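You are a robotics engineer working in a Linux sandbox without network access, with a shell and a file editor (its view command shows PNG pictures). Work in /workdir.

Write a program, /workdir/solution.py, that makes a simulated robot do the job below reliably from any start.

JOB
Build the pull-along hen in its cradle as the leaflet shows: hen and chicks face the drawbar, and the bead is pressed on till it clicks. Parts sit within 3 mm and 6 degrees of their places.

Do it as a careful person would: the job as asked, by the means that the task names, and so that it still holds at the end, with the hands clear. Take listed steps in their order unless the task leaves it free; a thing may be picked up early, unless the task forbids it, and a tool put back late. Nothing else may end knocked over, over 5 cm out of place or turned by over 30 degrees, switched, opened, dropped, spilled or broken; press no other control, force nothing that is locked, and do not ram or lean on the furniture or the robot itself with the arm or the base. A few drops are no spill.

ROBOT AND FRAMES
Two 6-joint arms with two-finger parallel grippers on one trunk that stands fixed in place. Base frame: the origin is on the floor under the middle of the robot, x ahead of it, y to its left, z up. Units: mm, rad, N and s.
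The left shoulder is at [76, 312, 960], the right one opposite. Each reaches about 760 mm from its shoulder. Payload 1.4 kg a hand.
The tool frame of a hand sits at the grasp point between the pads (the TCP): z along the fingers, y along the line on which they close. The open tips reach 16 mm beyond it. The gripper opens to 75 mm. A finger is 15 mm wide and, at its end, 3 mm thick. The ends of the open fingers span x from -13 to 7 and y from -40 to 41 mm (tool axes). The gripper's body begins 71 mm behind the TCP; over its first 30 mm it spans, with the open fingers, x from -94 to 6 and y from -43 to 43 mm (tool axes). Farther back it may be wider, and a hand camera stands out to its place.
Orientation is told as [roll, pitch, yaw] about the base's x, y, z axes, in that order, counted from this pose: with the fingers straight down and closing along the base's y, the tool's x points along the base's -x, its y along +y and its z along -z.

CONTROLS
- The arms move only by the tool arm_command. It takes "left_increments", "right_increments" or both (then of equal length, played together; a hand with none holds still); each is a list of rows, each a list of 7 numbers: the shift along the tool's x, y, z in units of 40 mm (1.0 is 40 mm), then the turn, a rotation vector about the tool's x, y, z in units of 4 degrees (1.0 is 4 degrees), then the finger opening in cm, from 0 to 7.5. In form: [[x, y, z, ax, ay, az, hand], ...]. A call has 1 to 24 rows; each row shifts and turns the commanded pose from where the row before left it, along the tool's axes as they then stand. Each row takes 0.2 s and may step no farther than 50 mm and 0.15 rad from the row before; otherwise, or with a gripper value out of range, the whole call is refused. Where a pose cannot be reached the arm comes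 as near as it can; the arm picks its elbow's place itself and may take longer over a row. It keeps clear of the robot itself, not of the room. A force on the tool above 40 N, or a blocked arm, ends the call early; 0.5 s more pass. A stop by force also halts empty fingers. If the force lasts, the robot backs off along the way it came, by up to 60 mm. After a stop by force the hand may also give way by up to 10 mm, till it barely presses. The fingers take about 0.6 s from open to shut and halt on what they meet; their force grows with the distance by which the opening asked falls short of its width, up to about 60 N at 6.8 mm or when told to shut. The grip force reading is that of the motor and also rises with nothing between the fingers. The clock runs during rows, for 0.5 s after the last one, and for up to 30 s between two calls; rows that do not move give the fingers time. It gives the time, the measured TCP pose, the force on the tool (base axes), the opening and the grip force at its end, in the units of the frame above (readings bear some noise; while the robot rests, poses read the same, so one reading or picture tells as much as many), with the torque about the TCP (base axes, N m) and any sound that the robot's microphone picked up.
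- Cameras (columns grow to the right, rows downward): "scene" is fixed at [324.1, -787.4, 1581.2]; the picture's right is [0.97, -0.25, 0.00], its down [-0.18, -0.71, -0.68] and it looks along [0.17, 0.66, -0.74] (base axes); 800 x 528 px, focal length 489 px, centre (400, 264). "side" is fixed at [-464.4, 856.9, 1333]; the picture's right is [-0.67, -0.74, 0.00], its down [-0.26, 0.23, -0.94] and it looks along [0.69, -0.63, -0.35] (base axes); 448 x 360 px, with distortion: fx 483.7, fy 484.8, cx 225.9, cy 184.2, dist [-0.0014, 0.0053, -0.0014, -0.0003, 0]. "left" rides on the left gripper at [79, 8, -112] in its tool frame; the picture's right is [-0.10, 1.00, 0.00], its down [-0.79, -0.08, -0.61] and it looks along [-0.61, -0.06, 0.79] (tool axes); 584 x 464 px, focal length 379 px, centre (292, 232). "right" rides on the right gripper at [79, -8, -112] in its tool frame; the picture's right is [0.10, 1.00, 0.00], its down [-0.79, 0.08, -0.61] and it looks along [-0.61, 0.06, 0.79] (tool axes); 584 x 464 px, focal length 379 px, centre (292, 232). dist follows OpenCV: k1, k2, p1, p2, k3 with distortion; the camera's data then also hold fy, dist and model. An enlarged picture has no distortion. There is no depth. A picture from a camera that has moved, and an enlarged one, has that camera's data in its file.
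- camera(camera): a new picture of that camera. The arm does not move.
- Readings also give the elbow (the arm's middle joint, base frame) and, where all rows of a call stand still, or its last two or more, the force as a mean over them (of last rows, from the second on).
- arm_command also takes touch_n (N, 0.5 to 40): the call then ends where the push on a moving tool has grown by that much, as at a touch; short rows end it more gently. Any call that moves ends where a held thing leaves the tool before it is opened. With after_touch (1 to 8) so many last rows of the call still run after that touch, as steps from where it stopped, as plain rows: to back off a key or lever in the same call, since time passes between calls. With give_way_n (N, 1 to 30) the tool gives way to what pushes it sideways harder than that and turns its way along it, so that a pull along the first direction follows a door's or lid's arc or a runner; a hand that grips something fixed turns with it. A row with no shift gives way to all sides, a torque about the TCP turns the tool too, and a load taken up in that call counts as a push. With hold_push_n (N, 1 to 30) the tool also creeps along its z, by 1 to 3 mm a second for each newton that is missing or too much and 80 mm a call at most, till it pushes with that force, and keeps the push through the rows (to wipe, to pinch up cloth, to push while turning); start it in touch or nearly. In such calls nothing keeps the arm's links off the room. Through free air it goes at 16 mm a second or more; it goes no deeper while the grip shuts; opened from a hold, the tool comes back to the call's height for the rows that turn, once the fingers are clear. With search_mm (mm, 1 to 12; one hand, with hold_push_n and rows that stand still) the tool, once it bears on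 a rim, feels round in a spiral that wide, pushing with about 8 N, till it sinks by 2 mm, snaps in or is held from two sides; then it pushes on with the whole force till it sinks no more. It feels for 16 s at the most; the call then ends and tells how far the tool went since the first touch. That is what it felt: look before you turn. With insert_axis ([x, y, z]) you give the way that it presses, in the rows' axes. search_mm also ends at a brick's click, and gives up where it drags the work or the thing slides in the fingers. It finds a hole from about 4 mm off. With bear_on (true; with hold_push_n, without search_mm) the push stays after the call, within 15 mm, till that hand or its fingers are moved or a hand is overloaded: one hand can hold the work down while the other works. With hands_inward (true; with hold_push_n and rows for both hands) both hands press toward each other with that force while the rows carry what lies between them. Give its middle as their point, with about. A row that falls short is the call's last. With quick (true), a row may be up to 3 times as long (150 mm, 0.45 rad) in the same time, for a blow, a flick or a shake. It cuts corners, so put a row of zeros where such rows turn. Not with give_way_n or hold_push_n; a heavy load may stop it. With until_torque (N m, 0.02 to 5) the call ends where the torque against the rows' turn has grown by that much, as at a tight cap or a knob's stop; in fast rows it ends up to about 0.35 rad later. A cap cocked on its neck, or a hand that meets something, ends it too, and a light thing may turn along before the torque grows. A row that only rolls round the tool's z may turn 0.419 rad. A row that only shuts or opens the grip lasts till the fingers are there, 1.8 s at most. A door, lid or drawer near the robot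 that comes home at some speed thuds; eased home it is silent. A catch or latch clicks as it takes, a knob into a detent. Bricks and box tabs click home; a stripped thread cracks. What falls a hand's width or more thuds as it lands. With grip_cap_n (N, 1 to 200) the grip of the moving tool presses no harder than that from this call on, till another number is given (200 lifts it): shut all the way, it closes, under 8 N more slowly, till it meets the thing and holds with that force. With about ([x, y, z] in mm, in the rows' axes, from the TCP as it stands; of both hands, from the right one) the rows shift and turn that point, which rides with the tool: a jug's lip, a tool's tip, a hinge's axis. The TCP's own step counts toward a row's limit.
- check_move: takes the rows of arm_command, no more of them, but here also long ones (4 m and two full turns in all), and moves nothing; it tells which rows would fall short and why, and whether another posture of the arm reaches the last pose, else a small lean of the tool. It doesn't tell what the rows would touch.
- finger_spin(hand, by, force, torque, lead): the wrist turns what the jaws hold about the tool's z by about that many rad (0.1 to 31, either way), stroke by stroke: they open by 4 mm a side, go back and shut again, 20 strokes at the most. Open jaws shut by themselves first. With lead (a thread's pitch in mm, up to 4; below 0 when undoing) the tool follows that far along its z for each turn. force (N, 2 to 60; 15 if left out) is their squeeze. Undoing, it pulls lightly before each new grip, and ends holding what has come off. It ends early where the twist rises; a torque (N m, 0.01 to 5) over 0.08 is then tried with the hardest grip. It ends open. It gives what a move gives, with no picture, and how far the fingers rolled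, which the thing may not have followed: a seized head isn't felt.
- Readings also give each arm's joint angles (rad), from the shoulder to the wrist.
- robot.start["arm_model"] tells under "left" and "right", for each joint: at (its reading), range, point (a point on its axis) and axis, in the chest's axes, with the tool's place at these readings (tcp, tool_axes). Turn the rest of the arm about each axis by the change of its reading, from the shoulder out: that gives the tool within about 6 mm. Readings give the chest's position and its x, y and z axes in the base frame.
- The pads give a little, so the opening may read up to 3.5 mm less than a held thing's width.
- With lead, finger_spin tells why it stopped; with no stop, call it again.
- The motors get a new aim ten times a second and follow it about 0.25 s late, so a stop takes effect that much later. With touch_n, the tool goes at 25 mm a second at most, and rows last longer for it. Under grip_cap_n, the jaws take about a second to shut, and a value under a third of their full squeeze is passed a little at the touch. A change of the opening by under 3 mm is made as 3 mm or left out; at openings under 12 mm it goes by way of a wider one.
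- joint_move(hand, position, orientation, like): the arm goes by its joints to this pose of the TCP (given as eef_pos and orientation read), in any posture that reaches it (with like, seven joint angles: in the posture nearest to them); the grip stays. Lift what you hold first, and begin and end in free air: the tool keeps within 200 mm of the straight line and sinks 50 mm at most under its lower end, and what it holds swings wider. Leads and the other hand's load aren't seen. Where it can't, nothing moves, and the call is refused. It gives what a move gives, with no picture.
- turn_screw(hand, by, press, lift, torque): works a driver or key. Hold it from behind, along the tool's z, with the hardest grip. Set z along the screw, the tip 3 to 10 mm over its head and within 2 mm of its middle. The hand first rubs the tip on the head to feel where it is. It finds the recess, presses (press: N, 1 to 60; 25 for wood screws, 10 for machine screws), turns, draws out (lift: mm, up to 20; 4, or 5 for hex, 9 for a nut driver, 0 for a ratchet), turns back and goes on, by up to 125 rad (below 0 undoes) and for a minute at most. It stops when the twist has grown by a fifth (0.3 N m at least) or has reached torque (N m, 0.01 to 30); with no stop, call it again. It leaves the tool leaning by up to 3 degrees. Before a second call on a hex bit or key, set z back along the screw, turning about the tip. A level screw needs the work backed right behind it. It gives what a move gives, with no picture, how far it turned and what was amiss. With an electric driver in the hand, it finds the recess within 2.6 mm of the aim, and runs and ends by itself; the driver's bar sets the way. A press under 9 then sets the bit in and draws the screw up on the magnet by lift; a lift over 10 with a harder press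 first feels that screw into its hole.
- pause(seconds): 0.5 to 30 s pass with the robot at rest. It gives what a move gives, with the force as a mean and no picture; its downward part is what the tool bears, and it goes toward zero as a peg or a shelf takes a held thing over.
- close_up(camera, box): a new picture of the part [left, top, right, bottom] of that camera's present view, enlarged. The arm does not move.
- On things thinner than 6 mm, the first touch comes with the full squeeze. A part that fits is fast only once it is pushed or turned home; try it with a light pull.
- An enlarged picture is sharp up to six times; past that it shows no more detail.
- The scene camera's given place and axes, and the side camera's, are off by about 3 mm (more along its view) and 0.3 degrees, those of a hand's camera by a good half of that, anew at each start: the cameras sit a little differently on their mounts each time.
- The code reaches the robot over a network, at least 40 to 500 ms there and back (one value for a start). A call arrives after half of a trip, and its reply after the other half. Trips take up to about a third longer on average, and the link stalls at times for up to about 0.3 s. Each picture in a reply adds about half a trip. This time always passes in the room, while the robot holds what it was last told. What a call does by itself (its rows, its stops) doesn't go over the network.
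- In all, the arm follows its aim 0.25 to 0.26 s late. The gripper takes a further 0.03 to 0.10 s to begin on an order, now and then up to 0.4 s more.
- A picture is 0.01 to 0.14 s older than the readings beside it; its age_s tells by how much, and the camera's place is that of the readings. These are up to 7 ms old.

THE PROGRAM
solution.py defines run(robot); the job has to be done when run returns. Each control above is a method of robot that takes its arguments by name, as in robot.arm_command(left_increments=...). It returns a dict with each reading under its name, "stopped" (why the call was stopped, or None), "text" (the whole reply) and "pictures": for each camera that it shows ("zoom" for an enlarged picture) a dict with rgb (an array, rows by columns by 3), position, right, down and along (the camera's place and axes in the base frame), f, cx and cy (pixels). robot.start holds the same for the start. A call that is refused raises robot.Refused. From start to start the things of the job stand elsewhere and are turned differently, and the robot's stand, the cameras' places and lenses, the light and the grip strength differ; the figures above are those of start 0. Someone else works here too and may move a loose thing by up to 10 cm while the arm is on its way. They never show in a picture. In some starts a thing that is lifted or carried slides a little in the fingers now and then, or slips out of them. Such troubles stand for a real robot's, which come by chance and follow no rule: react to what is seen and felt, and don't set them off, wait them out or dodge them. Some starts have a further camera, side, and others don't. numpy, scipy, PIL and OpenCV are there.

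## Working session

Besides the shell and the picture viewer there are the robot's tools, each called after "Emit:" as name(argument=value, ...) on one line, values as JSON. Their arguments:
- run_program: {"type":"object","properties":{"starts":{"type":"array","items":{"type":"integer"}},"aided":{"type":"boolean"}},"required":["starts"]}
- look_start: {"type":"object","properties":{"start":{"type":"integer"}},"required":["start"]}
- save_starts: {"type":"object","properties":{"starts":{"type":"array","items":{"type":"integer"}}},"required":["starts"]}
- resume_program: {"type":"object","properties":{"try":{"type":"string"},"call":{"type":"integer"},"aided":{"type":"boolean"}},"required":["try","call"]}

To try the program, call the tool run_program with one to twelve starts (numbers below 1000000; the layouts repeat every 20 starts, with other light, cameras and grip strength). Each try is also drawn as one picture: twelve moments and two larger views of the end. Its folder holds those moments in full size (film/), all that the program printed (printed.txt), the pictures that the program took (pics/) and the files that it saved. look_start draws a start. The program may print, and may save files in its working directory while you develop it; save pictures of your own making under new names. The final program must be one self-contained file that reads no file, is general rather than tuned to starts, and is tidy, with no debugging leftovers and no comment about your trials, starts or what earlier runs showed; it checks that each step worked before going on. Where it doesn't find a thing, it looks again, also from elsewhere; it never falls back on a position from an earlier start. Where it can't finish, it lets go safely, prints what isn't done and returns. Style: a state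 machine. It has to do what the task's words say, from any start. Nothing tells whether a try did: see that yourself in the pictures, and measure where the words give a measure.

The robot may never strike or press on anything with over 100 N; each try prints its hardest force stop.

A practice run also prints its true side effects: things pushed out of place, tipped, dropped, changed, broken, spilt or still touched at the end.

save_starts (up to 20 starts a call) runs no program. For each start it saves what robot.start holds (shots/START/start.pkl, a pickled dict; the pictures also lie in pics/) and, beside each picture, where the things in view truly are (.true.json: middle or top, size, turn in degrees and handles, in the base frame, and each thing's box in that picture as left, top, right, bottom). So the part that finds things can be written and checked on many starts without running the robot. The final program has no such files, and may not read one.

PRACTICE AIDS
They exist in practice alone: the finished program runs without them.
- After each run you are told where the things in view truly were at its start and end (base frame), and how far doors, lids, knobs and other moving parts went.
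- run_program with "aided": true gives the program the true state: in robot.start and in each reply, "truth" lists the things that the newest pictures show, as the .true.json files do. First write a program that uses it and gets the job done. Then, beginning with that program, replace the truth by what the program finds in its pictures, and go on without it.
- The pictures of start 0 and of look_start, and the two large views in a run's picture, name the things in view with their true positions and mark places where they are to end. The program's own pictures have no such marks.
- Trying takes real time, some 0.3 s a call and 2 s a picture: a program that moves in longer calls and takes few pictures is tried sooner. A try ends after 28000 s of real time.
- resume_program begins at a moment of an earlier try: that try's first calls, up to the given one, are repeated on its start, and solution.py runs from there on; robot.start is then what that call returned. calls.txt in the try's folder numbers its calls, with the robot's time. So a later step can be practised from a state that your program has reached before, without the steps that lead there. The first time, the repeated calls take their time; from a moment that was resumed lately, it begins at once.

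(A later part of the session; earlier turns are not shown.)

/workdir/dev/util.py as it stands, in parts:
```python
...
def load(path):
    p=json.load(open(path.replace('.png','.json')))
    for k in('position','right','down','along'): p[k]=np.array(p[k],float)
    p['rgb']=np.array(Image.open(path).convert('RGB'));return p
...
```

```bash
cd /workdir && python3 -c "
import pickle
a=pickle.load(open('dev/params.pkl','rb'));b=pickle.load(open('/tmp/p.pkl','rb'))
import numpy as np
for k in 'teal orange blue comb chick chickx wing wingx hen henx sock ten_feather ten_comb ten_chick flat'.split():
    print(k, round(np.abs(np.array(a[k])-np.array(b[k])).max(),2), np.round(a[k],1).tolist() if np.abs(np.array(a[k])-np.array(b[k])).max()>0.35 else '')
"; cat src/c_shape.py; python3 -c "
import pickle;t=pickle.load(open('dev/trays.pkl','rb'));print(type(t),len(t));print(str(t)[:300])"; grep -n "TRAYS\|P\[" src/*.py dev/devhooks.py dev/base.py | head -20
```

```text
teal 0.0 
orange 0.0 
blue 0.0 
comb 0.0 
chick 0.0 
chickx 0.0 
wing 0.0 
wingx 0.0 
hen 0.0 
henx 0.0 
sock 0.0 
ten_feather 0.0 
ten_comb 0.0 
ten_chick 0.0 
flat 0.0 


# ---------------------------------------------------------------- shapes

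PAINTS = {
    "green": (84, 120, 60), "red": (150, 38, 28), "walnut": (74, 44, 32),
    "beech": (172, 122, 74), "birch": (160, 132, 88), "board": (150, 112, 64),
    "teal": (32, 98, 84), "orange": (172, 78, 22), "blue": (42, 58, 116),
    "yellow": (170, 138, 24), "bead": (52, 88, 118), "cradle": (140, 92, 54),
    "dark": (36, 34, 34),
}
PAINT_NAMES = list(PAINTS)


def inset(outline, by):
    """An outline with every side moved to its left."""
    along = unit(np.roll(outline, -1, 0) - outline)
    left = np.c_[-along[:, 1], along[:, 0]]
    before = np.roll(left, 1, 0)
    return outline + by * (left + before) / np.maximum(1 + (left * before).sum(1), 0.4)[:, None]


def wound(outline, sense):
    p = np.asarray(outline, float)
    area = np.sum(p[:, 0] * np.roll(p[:, 1], -1) - p[:, 1] * np.roll(p[:, 0], -1))
    return p if area * sense > 0 else p[::-1]


def oblong(x, y, width, length):
    return np.array([(-1, -1), (1, -1), (1, 1), (-1, 1)]) * [width / 2, length / 2] + [x, y]


def circle(x, y, radius, count=20):
    a = np.arange(count) * 2 * np.pi / count
    return np.c_[x + radius * np.cos(a), y + radius * np.sin(a)]


def thinned(points, cell):
    return points[np.unique(np.round(points / cell), axis=0, return_index=True)[1]]


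GRAIN = 2.0
UPRIGHT = frame(R=np.column_stack([Y, Z, X]))


class Shape:
    """Painted faces of a thing, in its own frame. Plain faces only hide things."""

    def __init__(self):
        self.points, self.loops, self.paints, self.plain = [], [], [], []

    def _ring(self, outline, height, at):
        first = len(self.points)
        self.points.extend(place(at, np.c_[outline, np.full(len(outline), height)]))
        return np.arange(first, len(self.points))

    def _face(self, loops, paint, plain):
        self.loops.append(loops)
        self.paints.append(PAINT_NAMES.index(paint))
        self.plain.append(plain)

    def _walls(self, rings, paint, plain):
        paints = [paint] * len(rings) if isinstance(paint, str) else paint
        for a, b, colour in zip(rings, rings[1:], paints):
            for i in range(len(a)):
                self._face([np.array([a[i - 1], a[i], b[i], b[i - 1]])], colour, plain)

    def slab(self, paint, outline, low, high, bevel=0.0, holes=(), at=np.eye(4), plain=False):
        """An outline drawn out along z; holes are (outline, chamfer) pairs."""
        ends = []
        for edge, cut in [(wound(outline, 1), bevel)] + [(wound(h, -1), c) for h, c in holes]:
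            levels = [(edge, low), (edge, high)]
            if cut:
                small = inset(edge, cut)
                levels = [(small, low), (edge, low + cut), (edge, high - cut), (small, high)]
            rings = [self._ring(o, z, at) for o, z in levels]
            self._walls(rings, paint, plain)
            ends.append((rings[0][::-1], rings[-1]))
        for loops in zip(*ends):
            self._face(list(loops), paint, plain)
        return self

    def loft(self, paint, sections, at=np.eye(4), plain=False, tube=False):
        """Outlines at rising heights, joined; a tube's last one joins its first."""
        rings = [self._ring(o, z, at) for o, z in sections]
        self._walls(rings + rings[:1] if tube else rings, paint, plain)
        if not tube:
            ends = (paint, paint) if isinstance(paint, str) else (paint[0], paint[-1])
            self._face([rings[0][::-1]], ends[0], plain)
            self._face([rings[-1]], ends[1], plain)
        return self

    def turned(self, paint, profile, count=20, **how):
        return self.loft(paint, [(circle(0, 0, r, count), z) for r, z in profile], **how)

    def done(self):
        self.points = np.array(self.points)
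        self.paints, self.plain = np.array(self.paints), np.array(self.plain)
        rims = [self.points[loops[0]] for loops in self.loops]
        self.anchors = np.array([p.mean(0) for p in rims])
        self.normals = unit([np.cross(p - c, np.roll(p, -1, 0) - c).sum(0) + 1e-12
                             for p, c in zip(rims, self.anchors)])
        owner = {(a, b): face for face, loops in enumerate(self.loops)
                 for loop in loops for a, b in zip(loop, np.roll(loop, -1))}
        edges = np.array([(a, b, face, owner[b, a]) for (a, b), face in owner.items() if a < b])
        self.edges, self.edge_faces = edges[:, :2], edges[:, 2:]
        self.sharp = (self.normals[edges[:, 2]] * self.normals[edges[:, 3]]).sum(1) < 0.85
        self.middle = (self.points.min(0) + self.points.max(0)) / 2
        self.radius = np.linalg.norm(self.points - self.middle, axis=1).max()
        return self

    @cached_property
    def specks(self):
        """Points all over the faces, about GRAIN apart, and the number of each one's face."""
        found = []
        for loops, anchor, normal in zip(self.loops, self.anchors, self.normals):
            side = self.points[loops[0][1]] - self.points[loops[0][0]]
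            face = frame(anchor, tool_axes(normal, side))
            flat = [place(inv(face), self.points[loop])[:, :2] / GRAIN for loop in loops]
            low = flat[0].min(0)
            mask = np.zeros(np.ceil(flat[0].max(0) - low).astype(int)[::-1] * 4 + 1, np.uint8)
            cv2.fillPoly(mask, [np.round((p - low) * 4).astype(np.int32) for p in flat], 1)
            v, u = np.nonzero(mask[2::4, 2::4])
            found.append(place(face, np.c_[u + 0.5 + low[0], v + 0.5 + low[1], 0 * u] * GRAIN))
        return np.concatenate(found), np.repeat(np.arange(len(found)), [len(points) for points in found])

    @cached_property
    def cloud(self):
        """The same, with points along the edges."""
        along = [np.linspace(a, b, int(np.linalg.norm(b - a) / GRAIN * 1.3) + 2) for a, b in self.points[self.edges]]
        return thinned(np.concatenate(along + [self.specks[0]]), 0.6 * GRAIN)

    @cached_property
    def sparse(self):
        return thinned(self.cloud, 3 * GRAIN)
<class 'dict'> 20
{(389.0, 251.0): [[[0.94801, -0.31824, 0.0, 575.87815], [0.31824, 0.94801, 0.0, 336.92126], [0.0, 0.0, 1.0, 740.0], [0.0, 0.0, 0.0, 1.0]], [[0.98782, 0.15563, 0.0, 636.1583], [-0.15563, 0.98782, 0.0, -453.898], [0.0, 0.0, 1.0, 740.0], [0.0, 0.0, 0.0, 1.0]], [[0.98481, 0.17365, 0.0, 385.52704], [-0.1
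src/f_belief.py:20:        self.P[index] *= keep[:, None]
src/f_belief.py:21:        self.P[:, index] *= keep
src/f_belief.py:22:        self.P[np.ix_(index, index)] += np.diag(sigma ** 2) if sigma.ndim == 1 else sigma
```

```bash
cd /workdir && cat src/i_plan.py src/i_find.py
```

```text
# ---------------------------------------------------------------- keeping clear

TIP, LEAFLET_FRONT, BULK_ROOM = 16.0, 672.0, 36.0
TRUNK_FRONT, TRUNK_TOP = 160.0, 960.0
CAMERA_AT = np.array([79.0, 0.0, -112.0])


def finger_at(z):
    """The finger's span along the tool's x, and its inner and outer face, at some z."""
    return [np.interp(-z, -FINGER[:, 0], column) for column in FINGER[:, 1:].T]


def fill_hand():
    """Balls that fill a shut hand: middle, radius, and the way each goes as the hand opens."""
    balls, z = [], TIP - 1.3
    while z > -62:
        back, front, inner, outer = finger_at(z)
        r = (outer - inner) / 2
        for x in np.linspace(back + r, front - 0.8 * r, int((front - back) / (1.3 * r)) + 1):
            balls += [(x, side * (inner + r), z, 1.05 * r, side) for side in (1, -1)]
        z -= 1.2 * r
    balls += [(x, y, -80, 11, 0) for x in np.linspace(-85, -4, 6) for y in np.linspace(-34, 34, 5)]
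    balls += [(x, y, -90, 16, 0) for x in (-80, -44, -9) for y in (-29, 0, 29)]
    balls += [(-44, 0, z, 42, 0) for z in (-125, -160, -195)]
    balls += [(80, y, -112, 17, 0) for y in (-8, 8)] + [(x, 0, -112, 12, 0) for x in (15, 35, 55)]
    return np.array(balls)


HAND = fill_hand()


def hand_balls(tools, gaps):
    """The hand's balls (x, y, z, radius) for some tool poses and openings."""
    local = HAND[:, :3] + np.multiply.outer(np.asarray(gaps) / 2, np.outer(HAND[:, 4], Y))
    middles = local @ np.swapaxes(tools[..., :3, :3], -1, -2) + tools[..., None, :3, 3]
    return np.concatenate([middles, np.broadcast_to(HAND[:, 3:4], middles.shape[:-1] + (1,))], -1)


def limb_balls(arm, q):
    joints = arm.chain.joints(q)[0]
    return np.vstack([np.c_[np.linspace(joints[k], joints[k + 1], count), np.full(count, radius)]
                      for k, count, radius in ((1, 7, 48), (2, 8, 40), (3, 3, 44))])


def arm_balls(arm, tool, gap):
    return np.vstack([hand_balls(tool, gap), limb_balls(arm, arm.chain.solve(tool)[0])])


def bulk_balls(arm, tool):
    """An arm without its fingers."""
    return np.vstack([hand_balls(tool, 0.0)[HAND[:, 4] == 0], limb_balls(arm, arm.chain.solve(tool)[0])])


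def between_balls(these, those):
    """The least distance between two sets of balls; the first may be a stack of sets."""
    far = np.linalg.norm(these[..., None, :3] - those[:, :3], axis=-1)
    return (far - these[..., None, 3] - those[:, 3]).min((-1, -2))


def room_in_cell(balls):
    """The room above the table and before the strip at its back, where the leaflet leans."""
    x, y, z, radius = np.moveaxis(balls, -1, 0)
    leaflet = np.maximum(LEAFLET_FRONT + 0.3 * (z - TABLE) - x, np.maximum(y - 110, -320 - y))
    return np.minimum(z - TABLE, leaflet) - radius


def room_at_trunk(balls):
    return (np.maximum(balls[..., 0] - TRUNK_FRONT, balls[..., 2] - TRUNK_TOP) - balls[..., 3]).min(-1)


class Obstacles:
    """Some bodies, each a (shape, pose) pair, in the cell or by themselves."""

    def __init__(self, bodies, in_cell=True):
        self.in_cell = in_cell
        self.fine, self.coarse = (
            cKDTree(np.concatenate([place(pose, getattr(shape, grain)) for shape, pose in bodies] + [[0 * Z]]),
                    balanced_tree=False, compact_nodes=False) for grain in ("cloud", "sparse"))

    def clearance(self, balls, most=6.0):
        """The least room around each set of balls."""
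        room = np.minimum(room_in_cell(balls), most) if self.in_cell else np.full(balls.shape[:-1], float(most))
        radii = balls.reshape(-1, *balls.shape[-2:])[0, :, 3]
        for tree, low, high in ((self.fine, 0, 4), (self.fine, 4, 8), (self.coarse, 8, 20),
                                (self.coarse, 20, 99)):
            chosen = (radii > low) & (radii <= high)
            if chosen.any():
                far = tree.query(balls[..., chosen, :3], eps=0.05,
                                 distance_upper_bound=radii[chosen].max() + most)[0]
                room[..., chosen] = np.minimum(room[..., chosen], far - radii[chosen])
        return room.min(-1)


# ---------------------------------------------------------------- choosing grips

def slanted(degrees):
    """A direction in the plane of an upright part, from its front round to its top."""
    return turn(X, degrees) @ Y


# For each kind: a point between the pads, the line on which they close, and a cost.
PINCHES = {
    "wheel": [((0, 0, 0), Y, 0), ((3, 0, 2), Y, 0.5), ((3, 0, 6), Y, 1.2), ((0, 0, 21), X, 1.5)],
    "pin": [((0, 0, 27), Y, 0), ((0, 0, 30), Y, 0.5)],
    "bar": [((0, y, z), X, 0.02 * abs(y - 19) + 0.4 * (z - 6)) for y in (6, 19, 32) for z in (6, 7.5, 9)],
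    "bead": [((0, 0, 10.5), Y, 0)],
    "hen": [((0, y, z), X, 0) for y, z in ((40, 106), (-20, 66), (18, 72), (44, 60), (-46, 62))]
           + [((x, 5, 46.5), Y, 2) for x in (-19, 19)] + [((0, 45, 105.3), Y, 5)],
    "wing": [((0, y, z), X, 0) for y, z in ((4, 10), (17, 9), (-18, 7), (2, -11), (20, -5), (-14, -5))]
            + [((x, y, z), slanted(a), cost + 0.2 * abs(x)) for x in (-2.5, 0, 2.5) for y, z, a, cost in (
                (-0.6, 8, -9, 1.5), (7.5, -1, 79.5, 1), (6, 1, 105, 1))],
    "teal": [((0, -2, 44), X, 0), ((0, -1, 26), X, 0.3), ((0, -1, 10), X, 0.5), ((0, -2, 39.4), Y, 1)],
    "orange": [((0, -12, 44), X, 0), ((0, -4, 26), X, 0.3), ((0, -1, 10), X, 0.5),
               ((0, -9.5, 37.4), slanted(21), 1)],
    "blue": [((0, -19, 32), X, 0), ((0, -7, 19), X, 0.3), ((0, -2, 6), X, 0.5),
             ((0, -12, 26), slanted(50), 1), ((0, -8, 20), slanted(33), 1.5)],
    "comb": [((0, 0.4, 13), X, 0), ((0, 0.4, 9.5), Y, 1.5)],
    "chick": [((0, 7.5, 36), X, 0), ((0, 0, 15), X, 0), ((0, 0, 15.5), Y, 2), ((0, 1, 30), slanted(10), 3)],
}
ROUND = ("wheel", "pin", "bead")
GRIP_DEPTHS = ((5.0, 0.6), (10.0, 0.0))


class Grips:
    """Some ways to hold a part: tool frames in its own frame, their widths and their costs."""

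    def __init__(self, frames, widths, costs, origins=None):
        self.frames, self.widths, self.costs = np.array(frames), np.array(widths), np.array(costs)
        self.origins = origins


def pad_contacts(points):
    """Where closing fingers meet points given in the tool's axes, and how far from opposite.

    None where a finger would only catch them with its edge or its root.
    """
    x, y, z = points[points[:, 2] < TIP + 0.7].T
    back, front, inner, _ = finger_at(z)
    within = np.minimum(TIP - z, np.minimum(x - back, front - x))
    faces, patches = [], []
    for side in (1, -1):
        height = np.where(within > -0.7, side * y - inner, -np.inf)
        faces.append(side * height.max())
        patches.append(np.c_[x, z][(height > height.max() - 0.6) & (within > 1.5) & (z > TIP - 32)])
    if len(patches[0]) and len(patches[1]):
        return faces, np.arctan2(cKDTree(patches[0]).query(patches[1])[0].min(), faces[0] - faces[1]) / DEGREE
    return None


@lru_cache(None)
def grips_for(kind):
    """Every approach to every pinch with which the pads get a fair hold."""
    shape, found = SHAPES[kind], []
    for point, closing, cost in PINCHES[kind]:
        start = unit(np.cross(closing, Y if abs(closing[0]) > 0.5 else X))
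        for angle, side, (depth, extra) in itertools.product(range(0, 360, 3), (1, -1), GRIP_DEPTHS):
            axes = tool_axes(turn(closing, angle) @ start, side * closing)
            tool = frame(point, axes) @ frame([-0.7 * np.mean(finger_at(TIP - depth)[:2]), 0, depth - TIP])
            x, _, z = place(inv(tool), shape.sparse).T
            if np.any((z < -60) & (x > -100) & ((x < 12) | (z < -90))):
                continue
            contacts = pad_contacts(place(inv(tool), shape.cloud))
            if contacts and contacts[1] < 27:
                (high, low), skew = contacts
                found.append((tool @ frame([0, (high + low) / 2, 0]), high - low,
                              cost + extra + max(skew - 5, 0) / 7))
    return Grips(*zip(*found))


@lru_cache(None)
def likenesses(kind):
    """The turns that leave a part looking the same."""
    if kind == "wheel":
        return np.array([frame(R=turn(X, a) @ turn(Z, b)) for a in range(0, 360, 12) for b in (0, 180)])
    if kind in ROUND:
        return np.array([frame(R=turn(Z, a)) for a in range(0, 360, 12)])
    if kind == "bar":
        return np.array([frame(), frame([0, 0, 8.9], turn(Y, 180))])
    return np.eye(4)[None]


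def nearest_likeness(kind, pose):
    turns = likenesses(kind)
    return turns[(turns[:, :3, :3] * pose[:3, :3]).sum((1, 2)).argmax()]


BACK_OFF, HOVER = 30.0, 5.0
TAKING_PLAY, LEAVING_PLAY = 10.0, 7.0
LEAST_ROOM = 4.0


def strain(arm, tools, ways=(0, 0, 0)):
    """What it costs an arm to work at some tool poses: more near its mishaps, endless where it cannot."""
    q, room = arm.reach(tools)
    for other in (tools @ frame(-BACK_OFF * Z), shifted(tools, ways)):
        room = np.minimum(room, arm.reach(other)[1] + 5)
    cost = 0.35 * (q[:, 4] - np.pi / 2) ** 2 + 0.1 * q[:, 5] ** 2 + 0.8 * (1 + tools[:, 2, 2])
    cost += sum(2.5 * np.exp(-(strides(tools, mishap) / 40) ** 2) for mishap in arm.mishaps)
    return np.where(room > LEAST_ROOM, cost + 4 * np.exp((LEAST_ROOM - np.maximum(room, 0)) / 8), np.inf)


def least_room(checks, least):
    """The least clearance over some checks, each (obstacles, tool poses, openings)."""
    room = np.full(len(checks[0][1]), 6.0)
    for obstacles, tools, gaps in checks:
        left = room > least
        if left.any():
            room[left] = np.minimum(room[left], obstacles.clearance(hand_balls(tools[left], gaps[left])))
    return room


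class Stop:
    """What it costs one arm to take or leave a part somewhere, by grip and by the part's pose.

    ways are the shifts that free the part from those poses.
    Clearance is only worked out when asked for.
    """

    def __init__(self, arm, grips, poses, costs, ways, play, obstacles, least):
        self.grips, self.poses, self.play = grips, poses, play
        self.ways = np.broadcast_to(ways, (len(poses), 3))
        self.obstacles, self.least = obstacles, least
        self.cost = np.full((len(grips.frames), len(poses)), np.inf)
        self.checked = np.zeros(self.cost.shape, bool)
        for k, pose in enumerate(poses):
            tools = pose @ grips.frames
            sane = (tools[:, 2, 2] < 0.25) & (tools[:, 2] @ [*CAMERA_AT, 1] > TABLE + 18)
            sane[sane] = arm.reach(tools[sane])[1] > LEAST_ROOM
            if sane.any():
                self.cost[sane, k] = strain(arm, tools[sane], self.ways[k])
        self.cost += costs

    def check(self, grips, poses):
        fresh = ~self.checked[grips, poses] & np.isfinite(self.cost[grips, poses])
        grips, poses = grips[fresh], poses[fresh]
        self.checked[grips, poses] = True
        tools, shut = self.poses[poses] @ self.grips.frames[grips], self.grips.widths[grips] - 1.5
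        wide = shut + 1.5 + self.play
        room = least_room([(self.obstacles, at, gaps) for at, gaps in (
            (tools, wide), (tools, shut), (tools @ frame(-0.4 * BACK_OFF * Z), wide),
            (tools @ frame(-BACK_OFF * Z), wide), (shifted(tools, self.ways[poses] / 2), shut),
            (shifted(tools, self.ways[poses]), shut))], self.least)
        self.cost[grips, poses] += np.where(room > self.least, 6 * np.exp(-room / 1.6), np.inf)

    def workable(self, rounds=10):
        """The grips that work here, with their costs."""
        every = np.arange(len(self.cost))
        for _ in range(rounds):
            self.check(every, (self.cost + ~self.checked * 0.5).argmin(1))
        cost = np.where(self.checked, self.cost, np.inf)
        good = np.isfinite(cost.min(1))
        return Grips(self.grips.frames[good], self.grips.widths[good], (self.grips.costs + cost.min(1))[good],
                     cost.argmin(1)[good])


def best_grip(grips, stops, limit=np.inf):
    """The cheapest grip for some stops: its cost, its number, and the pose chosen at each stop."""
    for effort in itertools.count():
        hoped = [stop.cost + ~stop.checked * 0.02 * effort for stop in stops]
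        total = grips.costs + sum(cost.min(1) for cost in hoped)
        order = np.argsort(total)[:60]
        order = order[total[order] < limit]
        if not len(order):
            return np.inf, None, None
        chosen = np.array([cost[order].argmin(1) for cost in hoped])
        if all(stop.checked[order[0], pose] for stop, pose in zip(stops, chosen[:, 0])):
            return total[order[0]], order[0], chosen[:, 0]
        left = np.ones(len(order), bool)
        for stop, poses in zip(stops[::-1], chosen[::-1]):
            stop.check(order[left], poses[left])
            left &= np.isfinite(stop.cost[order, poses])


# ---------------------------------------------------------------- finding things

RASTER, UNSEEN = 3.0, 0.25
WHOLE_TABLE = np.array([[320.0, -640.0], [780.0, 460.0]])


def rests(kind):
    """The ways in which a part may lie on a flat top, each with its lowest point at 0."""
    turns = {"wheel": [(Y, 90), (Y, 0)], "pin": [(Y, 90), (Y, 180)], "bar": [(Y, 0), (Y, 90)],
             "bead": [(Y, 0), (Y, 180), (Y, 90)]}.get(kind, [(Y, 90), (Y, -90)])
    axes = [turn(*how) for how in turns]
    return [frame(-(SHAPES[kind].points @ R[2]).min() * Z, R) for R in axes]


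def stencil(cell, thing, rest):
    """Points on a thing at rest, with what it carries, and on the ground around it.

    Gives the points, their paints, and weights that reward the paint on the thing only.
    """
    points, paints = [], []
    for member in cell.riding_on(thing):
        specks, faces = member.shape.specks
        pose, paint = rest @ inv(thing.pose) @ member.pose, member.shape.paints[faces]
        shown = (member.shape.normals[faces] @ pose[2, :3] > -0.3) & (paint == np.bincount(paint).argmax())
        if member.seat:
            shown &= specks[:, 2] > member.shape.points[:, 2].min() + member.seat.depth
        if member.kind != "cradle":
            points.append(place(pose, specks[shown]))
            paints.append(paint[shown])
    points, paints = np.concatenate(points), np.concatenate(paints)
    kinds, random = np.unique(paints), np.random.default_rng(0)
    chosen = np.concatenate([random.choice(np.nonzero(paints == kind)[0], max(14, 70 // len(kinds))) for kind in kinds])
    ways = circle(0, 0, 1, 24)
    rim = points[(points[:, :2] @ ways.T).argmax(0), :2] + 7 * ways
    return (np.vstack([points[chosen], np.c_[rim, np.full(len(rim), points[:, 2].min())]]),
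            np.r_[paints[chosen], np.full(len(rim), np.bincount(paints).argmax())],
            np.r_[np.full(len(chosen), 1 / len(chosen)), np.full(len(rim), -0.5 / len(rim))])


class Chart:
    """A picture's colours, laid out on level planes; what known things hide counts for little."""

    def __init__(self, cell, shot, region, margin):
        camera, self.view = shot
        self.view.pose = camera.pose
        owners, bodies = cell.bodies(camera)
        drawing = Drawing(self.view, bodies)
        flat = [i for i, owner in enumerate(owners) if isinstance(owner, Thing) and owner.kind in FIXTURES]
        self.hidden = ~np.isin(drawing.owners, [-1, *flat])[drawing.face]
        self.taken = drawing.paints[drawing.face]
        self.hues = hues(cv2.blur(self.view.rgb, (2, 2)))
        self.margin = int(margin / RASTER) + 1
        self.corner, self.size = region[0], np.ceil((region[1] - region[0]) / RASTER).astype(int)
        self.maps, self.layers = {}, {}

    def layer(self, paint, level):
        if paint not in self.maps:
            like = np.minimum(2.2 * likeness(self.hues, paint), 1) * (self.taken != paint)
            self.maps[paint] = np.where(self.hidden, UNSEEN, like).astype(np.float32)
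        if (paint, level) not in self.layers:
            view, origin = self.view, [*(self.corner - self.margin * RASTER), level * RASTER]
            lens = np.array([[view.f, 0, view.centre[0]], [0, view.f, view.centre[1]], [0, 0, 1]])
            plane = inv(view.pose)[:3] @ np.column_stack([[0, RASTER, 0, 0], [RASTER, 0, 0, 0], [*origin, 1]])
            self.layers[paint, level] = cv2.warpPerspective(
                self.maps[paint], lens @ plane, tuple(self.size[::-1] + 2 * self.margin),
                flags=cv2.INTER_LINEAR | cv2.WARP_INVERSE_MAP, borderValue=UNSEEN)
        return self.layers[paint, level]

    def scores(self, points, paints, weights):
        """How well a stencil matches at each place of the region."""
        total = np.zeros(self.size, np.float32)
        for (i, j, level), paint, weight in zip(np.round(points / RASTER).astype(int), paints, weights):
            i, j = i + self.margin, j + self.margin
            cv2.scaleAdd(self.layer(paint, level)[i:i + self.size[0], j:j + self.size[1]], weight, total, total)
        return total


def guesses(cell, shot, thing, poses, region, count=4):
    """The likeliest few poses of a thing that rests in one of some ways, turned and shifted."""
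    stencils = [stencil(cell, thing, pose) for pose in poses]
    reach = max(np.linalg.norm(points[:, :2], axis=1).max() for points, _, _ in stencils)
    chart, peaks = Chart(cell, shot, region, reach), []
    for pose, (points, paints, weights) in zip(poses, stencils):
        for yaw in np.linspace(0, 360, int(np.clip(reach / 2, 18, 72)), endpoint=False):
            scores = chart.scores(points @ turn(Z, yaw).T, paints, weights)
            for _ in range(2):
                i, j = np.unravel_index(scores.argmax(), scores.shape)
                peaks.append((scores[i, j], frame([*(chart.corner + RASTER * np.array([i, j])), 0], turn(Z, yaw)) @ pose))
                scores[max(i - 12, 0):i + 13, max(j - 12, 0):j + 13] = 0
    chosen = []
    for score, pose in sorted(peaks, key=lambda peak: -peak[0]):
        if score < max(0.4, 0.75 * max(peak[0] for peak in peaks)) or len(chosen) == count:
            break
        gaps = [apart(other @ nearest_likeness(thing.kind, inv(other) @ pose), pose) for other in chosen]
        if all(mm > 20 or degrees > 35 for mm, degrees in gaps):
            chosen.append(pose)
    return chosen


def lookalikes(thing, seen, poses):
    """The ways to rest in which a thing takes up much the same place as it was seen to."""
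    middle = thing.shape.middle
    turned = [frame(R=turn(Z, yaw_of(seen) + more)) @ pose
              for pose in poses for more in range(0, 360, 30 if thing.kind == "bead" and abs(pose[2, 2]) < 0.5 else 180)]
    return [shifted(pose, (place(seen, middle) - place(pose, middle)) * [1, 1, 0]) for pose in turned]


def find(cell, shot, thing, poses, region=WHOLE_TABLE, slack=spread(4, [2, 2, 5])):
    """Looks for a lost thing all over a region of one picture, and checks each guess in an enlarged one."""

    def fit_at(pose, close_up):
        thing.found = True
        thing.put(None, pose, np.zeros(6))
        fit = cell.fit(close_up, thing, slack, blind=True)
        thing.found = False
        return fit

    def merit(fit):
        return (fit.count >= 2 * FEWEST_EDGES and min(fit.support, fit.sureness) > 0.68) * (fit.support + 2 * fit.detail)

    for guess in guesses(cell, shot, thing, poses, region):
        close_up = cell.snap(shot[0].name, place(guess, thing.shape.middle), thing.shape.radius + 30)
        fit = fit_at(guess, close_up)
        if fit.support > 0.3:
            fit = max((fit_at(pose, close_up) for pose in lookalikes(thing, fit.pose, poses)), key=merit)
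        if merit(fit):
            level = fit.start[2, 2] > 0.99 and (thing.kind in FIXTURES or fit.start[2, 3] < TABLE + 1)
            thing.found = True
            thing.put(None, fit.start, on_table(40, 20) if level else spread(15, 8))
            cell.belief.learn(relative_rows(thing, shot[0], fit.start), fit.information, fit.pull, PICTURE_FLOOR)
            break
    return thing.found
```

```bash
cd /workdir && cat src/j_route.py src/l_search.py
```

```text
# ---------------------------------------------------------------- the kit

PERCHES = {"wheel": 12.0, "pin": 13.2, "wing": 8.0}
SHORTS = {"pin": (0, 4, 6, 8), "wing": (0, 3, 6, 8)}


class Seat:
    """A place for a part on its host. The part leaves it along out, after depth mm.

    Where working at it would roll the chassis, hold tells on which side to press the chassis down.
    """

    def __init__(self, name, kind, host, at, out, depth, hold=0):
        self.name, self.kind, self.host, self.local = name, kind, host, frame(at)
        self.local_out, self.depth, self.hold = out, depth, hold
        self.shorts = SHORTS.get(kind, (0,))
        self.whole, self.part, self.done = self, None, False

    @cached_property
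    def perch(self):
        """The outer end of the seat, where a part can wait for a better grip or the other hand."""
        short = PERCHES[self.kind]
        perch = Seat(self.name, self.kind, self.host, self.local[:3, 3] + short * self.local_out,
                     self.local_out, self.depth - short, self.hold)
        perch.shorts, perch.whole = (0,), self
        return perch

    @property
    def pose(self):
        return self.host.pose @ self.local

    @property
    def middle(self):
        return place(self.pose, SHAPES[self.kind].middle)

    @property
    def out(self):
        return self.host.pose[:3, :3] @ self.local_out

    def receive(self, part, play, short=0.0):
        part.put(self.host, shifted(self.local, short * self.local_out), play)
        part.seat, self.part = self, part

    def way_from(self, poses):
        """The shift that takes a part from some pose in this seat to just outside it."""
        short = (poses[..., :3, 3] - self.pose[:3, 3]) @ self.out
        return np.multiply.outer(np.maximum(self.depth - short, 0) + HOVER, self.out)

    def variants(self, leaning):
        """Poses in which a part may be let go here, and their costs."""
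        leans = [(np.eye(3), 0.0)]
        if leaning:
            leans += [(turn(side * axis, 2.5), 2.5) for axis in np.eye(3) for side in (1, -1)]
        found = [(shifted(self.pose @ frame(R=lean), self.out * short) @ likeness, 2 * np.sqrt(short) + cost)
                 for short in self.shorts for lean, cost in leans for likeness in likenesses(self.kind)]
        return map(np.array, zip(*found))

    def misfit(self, pose):
        """How far a part at some pose is short of this seat and beside it (mm), and turned (degrees)."""
        relative = inv(self.pose) @ pose
        step = offset(np.eye(4), relative @ inv(nearest_likeness(self.kind, relative)))
        turned = np.cross(step[3:], self.local_out) if self.kind in ROUND else step[3:]
        return (step[:3] @ self.local_out, np.linalg.norm(np.cross(step[:3], self.local_out)),
                np.linalg.norm(turned) / DEGREE)


def way_out(seat, pose):
    return 20 * Z if seat is None else seat.way_from(pose)


def leaflet(chassis, hen):
    """The seats in the leaflet's order."""
    corners = [("rear right", 1, -108), ("rear left", -1, -108), ("front right", 1, 108), ("front left", -1, 108)]
    return [
        *(Seat(name + " wheel", "wheel", chassis, (41.3 * side, y, -10.9), side * X, 43.6)
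          for name, side, y in corners),
        *(Seat(name + " linchpin", "pin", chassis, (61.2 * side, y, -22.8), Z, 19.9, -side)
          for name, side, y in corners),
        Seat("drawbar", "bar", chassis, (0, 154.8, 0.5), Z, 19.5),
        Seat("bead", "bead", chassis, (0, 154.8, 10.1), Z, 10),
        Seat("hen", "hen", chassis, (0, 65.9, 0), Z, 16),
        *(Seat(name + " wing", "wing", hen, (15.6 * side, 4.8, 46.2), side * X, 14.3, side)
          for name, side in (("right", 1), ("left", -1))),
        *(Seat(kind + " feather", kind, hen, (0, y, 78.1), Z, 14.3)
          for kind, y in (("blue", -45.1), ("orange", -27.1), ("teal", -9.1))),
        Seat("comb", "comb", hen, (0, 39.9, 122.1), Z, 11),
        *(Seat(name + " chick", "chick", chassis, (0, y, 0), Z, 15.6)
          for name, y in (("first", -50), ("second", -99), ("third", -148))),
    ]


# For each tray: the kind of each part, its place, and how deep it stands in the tray.
TRAY_LAYOUT = {
    "tray1": [("wheel", (x, y, 32.5), 12.5) for x in (0, 70) for y in (0, -94)]
             + [("pin", (-75, y, 6), 11) for y in (25, -23, -71, -119)],
    "tray2": [("hen", (0.8, -6.3, 21.9), 16), ("teal", (-74.1, 77.5, 21.9), 14),
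              ("orange", (-74.1, 9.5, 21.9), 14), ("blue", (-74.2, -57.8, 21.9), 14),
              ("comb", (-149.1, 69.2, 21.9), 11)]
             + [("wing", (-149.3, y, 24.4), 16) for y in (4.8, -71.2)]
             + [("chick", (-219.3, y, 21.9), 15.6) for y in (65, -3, -71.1)],
}
CHASSIS_TOP, IN_SLOT = 796.7, spread(0.5, 1.5)


def unpack(cell):
    """Enters the kit's things in the cell, not yet found, and gives the leaflet's seats."""
    cradle = cell.add("cradle", None, frame(CHASSIS_TOP * Z), STILL)
    cell.chassis = cell.add("chassis", cradle, frame(), spread([0.7, 0.7, 0.05], [0.02, 0.02, 0.15]))
    for name, layout in TRAY_LAYOUT.items():
        tray = cell.add(name, None, frame(TABLE * Z), STILL)
        for kind, at, depth in layout:
            Seat("tray", kind, tray, at, Z, depth).receive(cell.add(kind, tray, frame(), IN_SLOT), IN_SLOT)
    for kind in ("bar", "bead"):
        cell.add(kind, None, frame(TABLE * Z), STILL)
    for thing in cell.things:
        thing.found = thing.parent is not None
    return leaflet(cell.chassis, next(thing for thing in cell.things if thing.kind == "hen"))


# ---------------------------------------------------------------- choosing routes

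HEN_FLANK = 10.4
RELAY_COST, HANDOVER_COST, FAIR_COST = 6.0, 5.0, 13.0


@lru_cache(None)
def hand_as_obstacle(gap):
    return Obstacles(hand_bodies(np.eye(4), gap), in_cell=False)


def room_between_hands(relative, giver_widths, taker_widths):
    """Clearance while one hand comes in and the other leaves; relative is the taker seen from the giver."""
    room = np.zeros(len(relative))
    for width in np.unique(np.round(giver_widths)):
        chosen = np.round(giver_widths) == width
        tools, shut = relative[chosen], taker_widths[chosen] - 1.5
        holding, leaving = hand_as_obstacle(width - 1.5), hand_as_obstacle(width + LEAVING_PLAY)
        room[chosen] = least_room(
            [(holding, tools, shut)]
            + [(holding, tools @ frame(-back * Z), shut + 1.5 + TAKING_PLAY) for back in (0, 12, BACK_OFF)]
            + [(leaving, frame(back * Z) @ tools, shut) for back in (0, 12, BACK_OFF)], 1.5)
    return room


class Move:
    """The next thing to do with a part, and the cost of the whole route that it begins.

    The arm takes the part with this grip: where it lies, or from the other hand, which first goes to
    the meeting pose. With no grip, the arm holds the part and leaves it at this pose in the seat.
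    """

    def __init__(self, cost=np.inf, arm=None, grip=None, width=None, meeting=None, seat=None, pose=None):
        self.cost, self.arm, self.grip, self.width = cost, arm, grip, width
        self.meeting, self.seat, self.pose = meeting, seat, pose


def draw(costs, count):
    """Numbers drawn at random, the cheap ones more often."""
    odds = np.exp((costs.min() - costs) / 2)
    return np.random.default_rng(len(costs)).choice(len(costs), count, p=odds / odds.sum())


def grip_pairs(holds, wanted, kind):
    """Pairs of grips that leave each other room: the hold's number, the other grip, its width, their cost."""
    turns = likenesses(kind)
    picks = np.c_[draw(holds.costs, 15000), draw(wanted.costs, 15000)[::-1], draw(np.zeros(len(turns)), 15000)]
    hold, want, twin = np.unique(picks, axis=0).T
    grips, cost = turns[twin] @ wanted.frames[want], holds.costs[hold] + wanted.costs[want]
    relative = np.linalg.inv(holds.frames)[hold] @ grips
    palms = hand_balls(relative, 0 * cost)[:, HAND[:, 4] == 0]
    good = np.nonzero(hand_as_obstacle(30).clearance(palms[:, ::2], BULK_ROOM + 6) > BULK_ROOM + 5)[0]
    good = good[np.argsort(cost[good])[:4000]]
    room = room_between_hands(relative[good], holds.widths[hold[good]], wanted.widths[want[good]])
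    cost[good] += 8 * np.exp(-room / 2.5)
    good = good[room > 1.5]
    return hold[good], grips[good], wanted.widths[want[good]], cost[good]


def handovers(giver, holds, wanted, kind, obstacles, most):
    """The best moves by which the other hand gets a wanted grip, by the number of the giver's hold."""
    found = {}
    if not (len(holds.costs) and len(wanted.costs)):
        return found
    hold, grips, widths, costs = grip_pairs(holds, wanted, kind)
    if not len(costs):
        return found
    random = np.random.default_rng(0)
    tools = frames(random.uniform([380, -160, 830], [480, 120, 930], (15000, 3)),
                   Rotation.random(15000, random_state=0).as_matrix())
    effort = strain(giver, tools) + (tools[:, 2, 3] - 830) / 90 + np.where(tools[:, 2, 2] < 0.3, 0, np.inf)
    at, pair = draw(2 * effort, 60000), draw(costs, 60000)
    takers = tools[at] @ (np.linalg.inv(holds.frames)[hold] @ grips)[pair]
    cost = costs[pair] + effort[at] + strain(giver.other, takers) + HANDOVER_COST
    fresh = (k for k in np.argsort(cost)[:np.isfinite(cost).sum()] if hold[pair[k]] not in found)
    for k in itertools.islice(fresh, 5 * most + 300):
        hands = [(giver, tools[at[k]]), (giver.other, takers[k])]
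        if between_balls(*(bulk_balls(*hand) for hand in hands)) > BULK_ROOM and all(
                obstacles.clearance(balls, 20) > 15 and room_at_trunk(balls[:len(HAND)]) > 15
                for balls in (arm_balls(arm, T @ frame(-back * Z), 50) for arm, T in hands for back in (0, 70))):
            found[hold[pair[k]]] = Move(cost[k], giver.other, grips[pair[k]], widths[pair[k]], tools[at[k]])
            if len(found) == most:
                break
    return found


class Routes:
    """Works out how a part can get to a seat, with things as they stand."""

    def __init__(self, cell, part, least):
        self.cell, self.part, self.least = cell, part, least
        self.grips = grips_for(part.kind)
        self.obstacles, self.holder, self.stops = cell.obstacles(cell.riding_on(part)), part.holder, {}
        if self.holder:
            self.hold = Grips([inv(part.local)], [self.holder.gap + 1.5], [0.0])

    def taking(self, arm, seat):
        """With no seat, the part is taken where it is."""
        if (arm, seat) not in self.stops:
            pose, home = (seat.pose, seat) if seat else (self.part.pose, self.part.seat)
            self.stops[arm, seat] = Stop(arm, self.grips, pose @ likenesses(self.part.kind), 0,
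                                         way_out(home, pose), TAKING_PLAY, self.obstacles, self.least)
        return self.stops[arm, seat]

    def leaving(self, arm, seat, grips):
        if (arm, seat, grips) not in self.stops:
            poses, costs = seat.variants(leaning=grips is not self.grips)
            self.stops[arm, seat, grips] = Stop(arm, grips, poses, costs, seat.way_from(poses), LEAVING_PLAY,
                                                self.obstacles, self.least)
        return self.stops[arm, seat, grips]

    def carried(self, source, seat, limit):
        """The best way for one arm to take the part and leave it in a seat."""
        best = Move(limit)
        for arm in self.cell.arms.values():
            if self.holder is arm and source is None:
                stop = self.leaving(arm, seat, self.hold)
                cost, _, poses = best_grip(self.hold, [stop], limit)
                if np.isfinite(cost):
                    best = Move(cost, arm, seat=seat, pose=inv(seat.pose) @ stop.poses[poses[0]])
            elif (source or not self.holder) and np.isfinite(self.taking(arm, source).cost).any():
                stops = [self.taking(arm, source), self.leaving(arm, seat, self.grips)]
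                cost, grip, poses = best_grip(self.grips, stops, best.cost)
                if cost < best.cost:
                    best = Move(cost, arm, likenesses(self.part.kind)[poses[0]] @ self.grips.frames[grip],
                                self.grips.widths[grip])
        return best if best.arm else Move()

    def relayed(self, relay, seat, limit):
        """The same by way of another seat."""
        onward = self.carried(relay, seat, limit - RELAY_COST)
        move = self.carried(None, relay, limit - RELAY_COST - onward.cost) if onward.arm else onward
        move.cost += onward.cost + RELAY_COST
        return move

    def passed(self, giver, seat, twice):
        """The same from hand to hand, once or there and back."""
        kind = self.part.kind
        holds = self.hold if self.holder else self.taking(giver, None).workable()
        if not len(holds.costs):
            return Move()
        wanted = self.leaving(giver if twice else giver.other, seat, self.grips).workable()
        if twice:
            back = handovers(giver.other, self.grips, wanted, kind, self.obstacles, 120)
            wanted = Grips(self.grips.frames[[*back]], self.grips.widths[[*back]], [*map(cost_of, back.values())])
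        for hold, move in handovers(giver, holds, wanted, kind, self.obstacles, 1).items():
            if self.holder:
                return move
            return Move(move.cost, giver, likenesses(kind)[holds.origins[hold]] @ holds.frames[hold], holds.widths[hold])
        return Move()

    def first_move(self, seat, relays, limit=np.inf):
        """Longer routes are only looked into while no short one comes at a fair cost."""
        givers = [self.holder] if self.holder else self.cell.arms.values()
        best = self.carried(None, seat, limit)
        for relay in relays:
            if best.cost > FAIR_COST:
                best = min(best, self.relayed(relay, seat, min(best.cost, limit)), key=cost_of)
        for twice in (False, True):
            if min(best.cost, limit) > FAIR_COST + (1 + twice) * HANDOVER_COST:
                best = min([best] + [self.passed(giver, seat, twice) for giver in givers], key=cost_of)
        return best


def cost_of(move):
    return move.cost


def flank(hen, wings, side):
    """How far one side of the hen stands out with its wing home, and how far it does now."""
    for seat in wings:
        if seat.hold == side:
            home = abs(seat.local[0, 3]) + seat.part.shape.points[:, 0].max()
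            return home, home + seat.misfit(seat.part.pose)[0]
    return HEN_FLANK, HEN_FLANK


def squeezing_grips(middle, width):
    """Grips across the hen, in its frame, that bear on the wings and pass clear of the pegs."""
    pegs = np.array([(0, y, 46.2) for y in (17.8, -8.2)])
    tools = np.array([frame((middle, 4.8 + y, 46.2 + z), tool_axes(slanted(angle), side * X)) @ frame([0, 0, 6 - TIP])
                      for y in range(-20, 21, 4) for z in range(0, 13, 3) for angle in range(180, 361, 6)
                      for side in (1, -1)])
    x, _, z = np.moveaxis([place(inv(tool), pegs) for tool in tools], -1, 0)
    back, front, _, _ = finger_at(z)
    room = np.max([z - TIP, x - front, 0.74 * (back - x)], 0).min(1)
    pads = (tools @ [0, 0, TIP - 6, 1])[:, 1:3] - pegs.mean(0)[1:]
    cost = np.linalg.norm(pads, axis=1) / 5 + 8 * np.exp(-(room - 3.5) / 1.5)
    return Grips(tools[room > 5.5], np.full((room > 5.5).sum(), width), cost[room > 5.5])


def laying_pose(cell, part):
    """A tool pose that lays the held part on a free place of the table, as flat as may be."""
    arm, random, count = part.holder, np.random.default_rng(0), 6000
    tools = frames(random.uniform([390, -260, 0], [450, 120, 0], (count, 3)),
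                   Rotation.random(count, random_state=0).as_matrix())
    hand = hand_balls(tools, np.full(count, arm.gap + PAD_GIVE + TAKING_PLAY))
    heights = (tools @ part.local)[:, 2] @ np.c_[part.shape.sparse, np.ones(len(part.shape.sparse))].T
    tools[:, 2, 3] = TABLE + 1 - np.minimum(heights.min(1), (hand[..., 2] - hand[..., 3]).min(1) - 2)
    cost = strain(arm, tools, 25 * Z) + tools[:, 2, 3] + heights.max(1) / 2 + heights.mean(1) / 2
    obstacles = cell.obstacles([part])
    for k in np.argsort(cost)[:min(200, np.isfinite(cost).sum())]:
        around = np.r_[place(tools[k] @ part.local, part.shape.middle)[:2], TABLE + 10]
        if (obstacles.coarse.query(around)[0] > part.shape.radius + 25
                and obstacles.clearance(hand_balls(shifted(tools[k], 6 * Z), arm.gap + 2 * TAKING_PLAY)) > 5):
            return tools[k]
    raise Setback(f"there is no room to lay the {part.kind} down")


# ---------------------------------------------------------------- searching

# For each hand: a point for its camera to aim at, from how far, and the hand's pitch and yaw.
OVERVIEWS = [
    ("left", (450, 200, 780), 310, 0, -30), ("left", (580, 220, 780), 290, 10, 0),
    ("left", (550, -20, 800), 300, 15, -35), ("right", (540, -470, 790), 310, 10, 0),
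    ("right", (540, -470, 790), 300, 20, 50), ("right", (550, -120, 800), 300, 15, 25),
]


class Missing(Setback):
    """A thing is not where it was."""

    def __init__(self, thing):
        super().__init__(f"the {thing.kind} is not where it was")
        self.thing = thing


def overviews(cell):
    """Takes the hands' cameras over the table, and gives their pictures."""
    for side, point, distance, pitch, yaw in OVERVIEWS:
        arm, mount = cell.arms[side], cell.cameras[side].local
        axes = turn(Z, yaw) @ turn(Y, -pitch) @ HAND_DOWN
        if len(cell.riding_on(arm)) == 1:
            travel(cell, arm, frame(point - axes @ place(mount, distance * Z), axes))
            yield cell.snap(side)


def searching_shots(cell, near):
    """Pictures in which a lost thing may show: first around a point, then of the whole table."""
    idle = [arm for arm in cell.arms.values() if len(cell.riding_on(arm)) == 1]
    if near is not None:
        yield from (cell.snap(side) for side in cell.arms if cell.cameras[side].covers(near))
        yield cell.snap("scene", near, 170)
        for arm in sorted(idle, key=lambda arm: np.linalg.norm(arm.chain.foot - near)):
            if post_observer(cell, arm, near, [], [X, Y], (280, 400)):
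                yield cell.snap(arm.side)
    for arm in idle:
        park(cell, arm)
    yield from (cell.snap("scene", np.array([530.0, y, TABLE]), 230) for y in (-440, -100, 240))
    yield from overviews(cell)


def grounds(cell, thing):
    """Where a thing may have come to rest: its poses there, and the region."""
    if thing.kind in FIXTURES:
        yield [frame(thing.base[2, 3] * Z)], WHOLE_TABLE
        return
    yield [shifted(rest, TABLE * Z) for rest in rests(thing.kind)], WHOLE_TABLE
    for top in cell.things:
        if top.kind in FIXTURES[1:] and top.known:
            corners = place(top.pose, top.shape.points)
            level = top.pose[2, 3] if top is cell.chassis else corners[:, 2].max()
            yield ([shifted(rest, level * Z) for rest in rests(thing.kind)],
                   np.array([corners.min(0)[:2], corners.max(0)[:2]]))


def search_for(cell, thing, near, seats):
    """Looks for a thing, also in some seats, until it is found or every view has been tried."""
    for shot in searching_shots(cell, near):
        for seat in seats:
            thing.found = True
            seat.receive(thing, IN_SLOT)
            if cell.measure([shot], thing):
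                return True
            thing.unseat()
        thing.found = False
        if any(find(cell, shot, thing, poses, region) for poses, region in grounds(cell, thing)):
            return True
    return False
```

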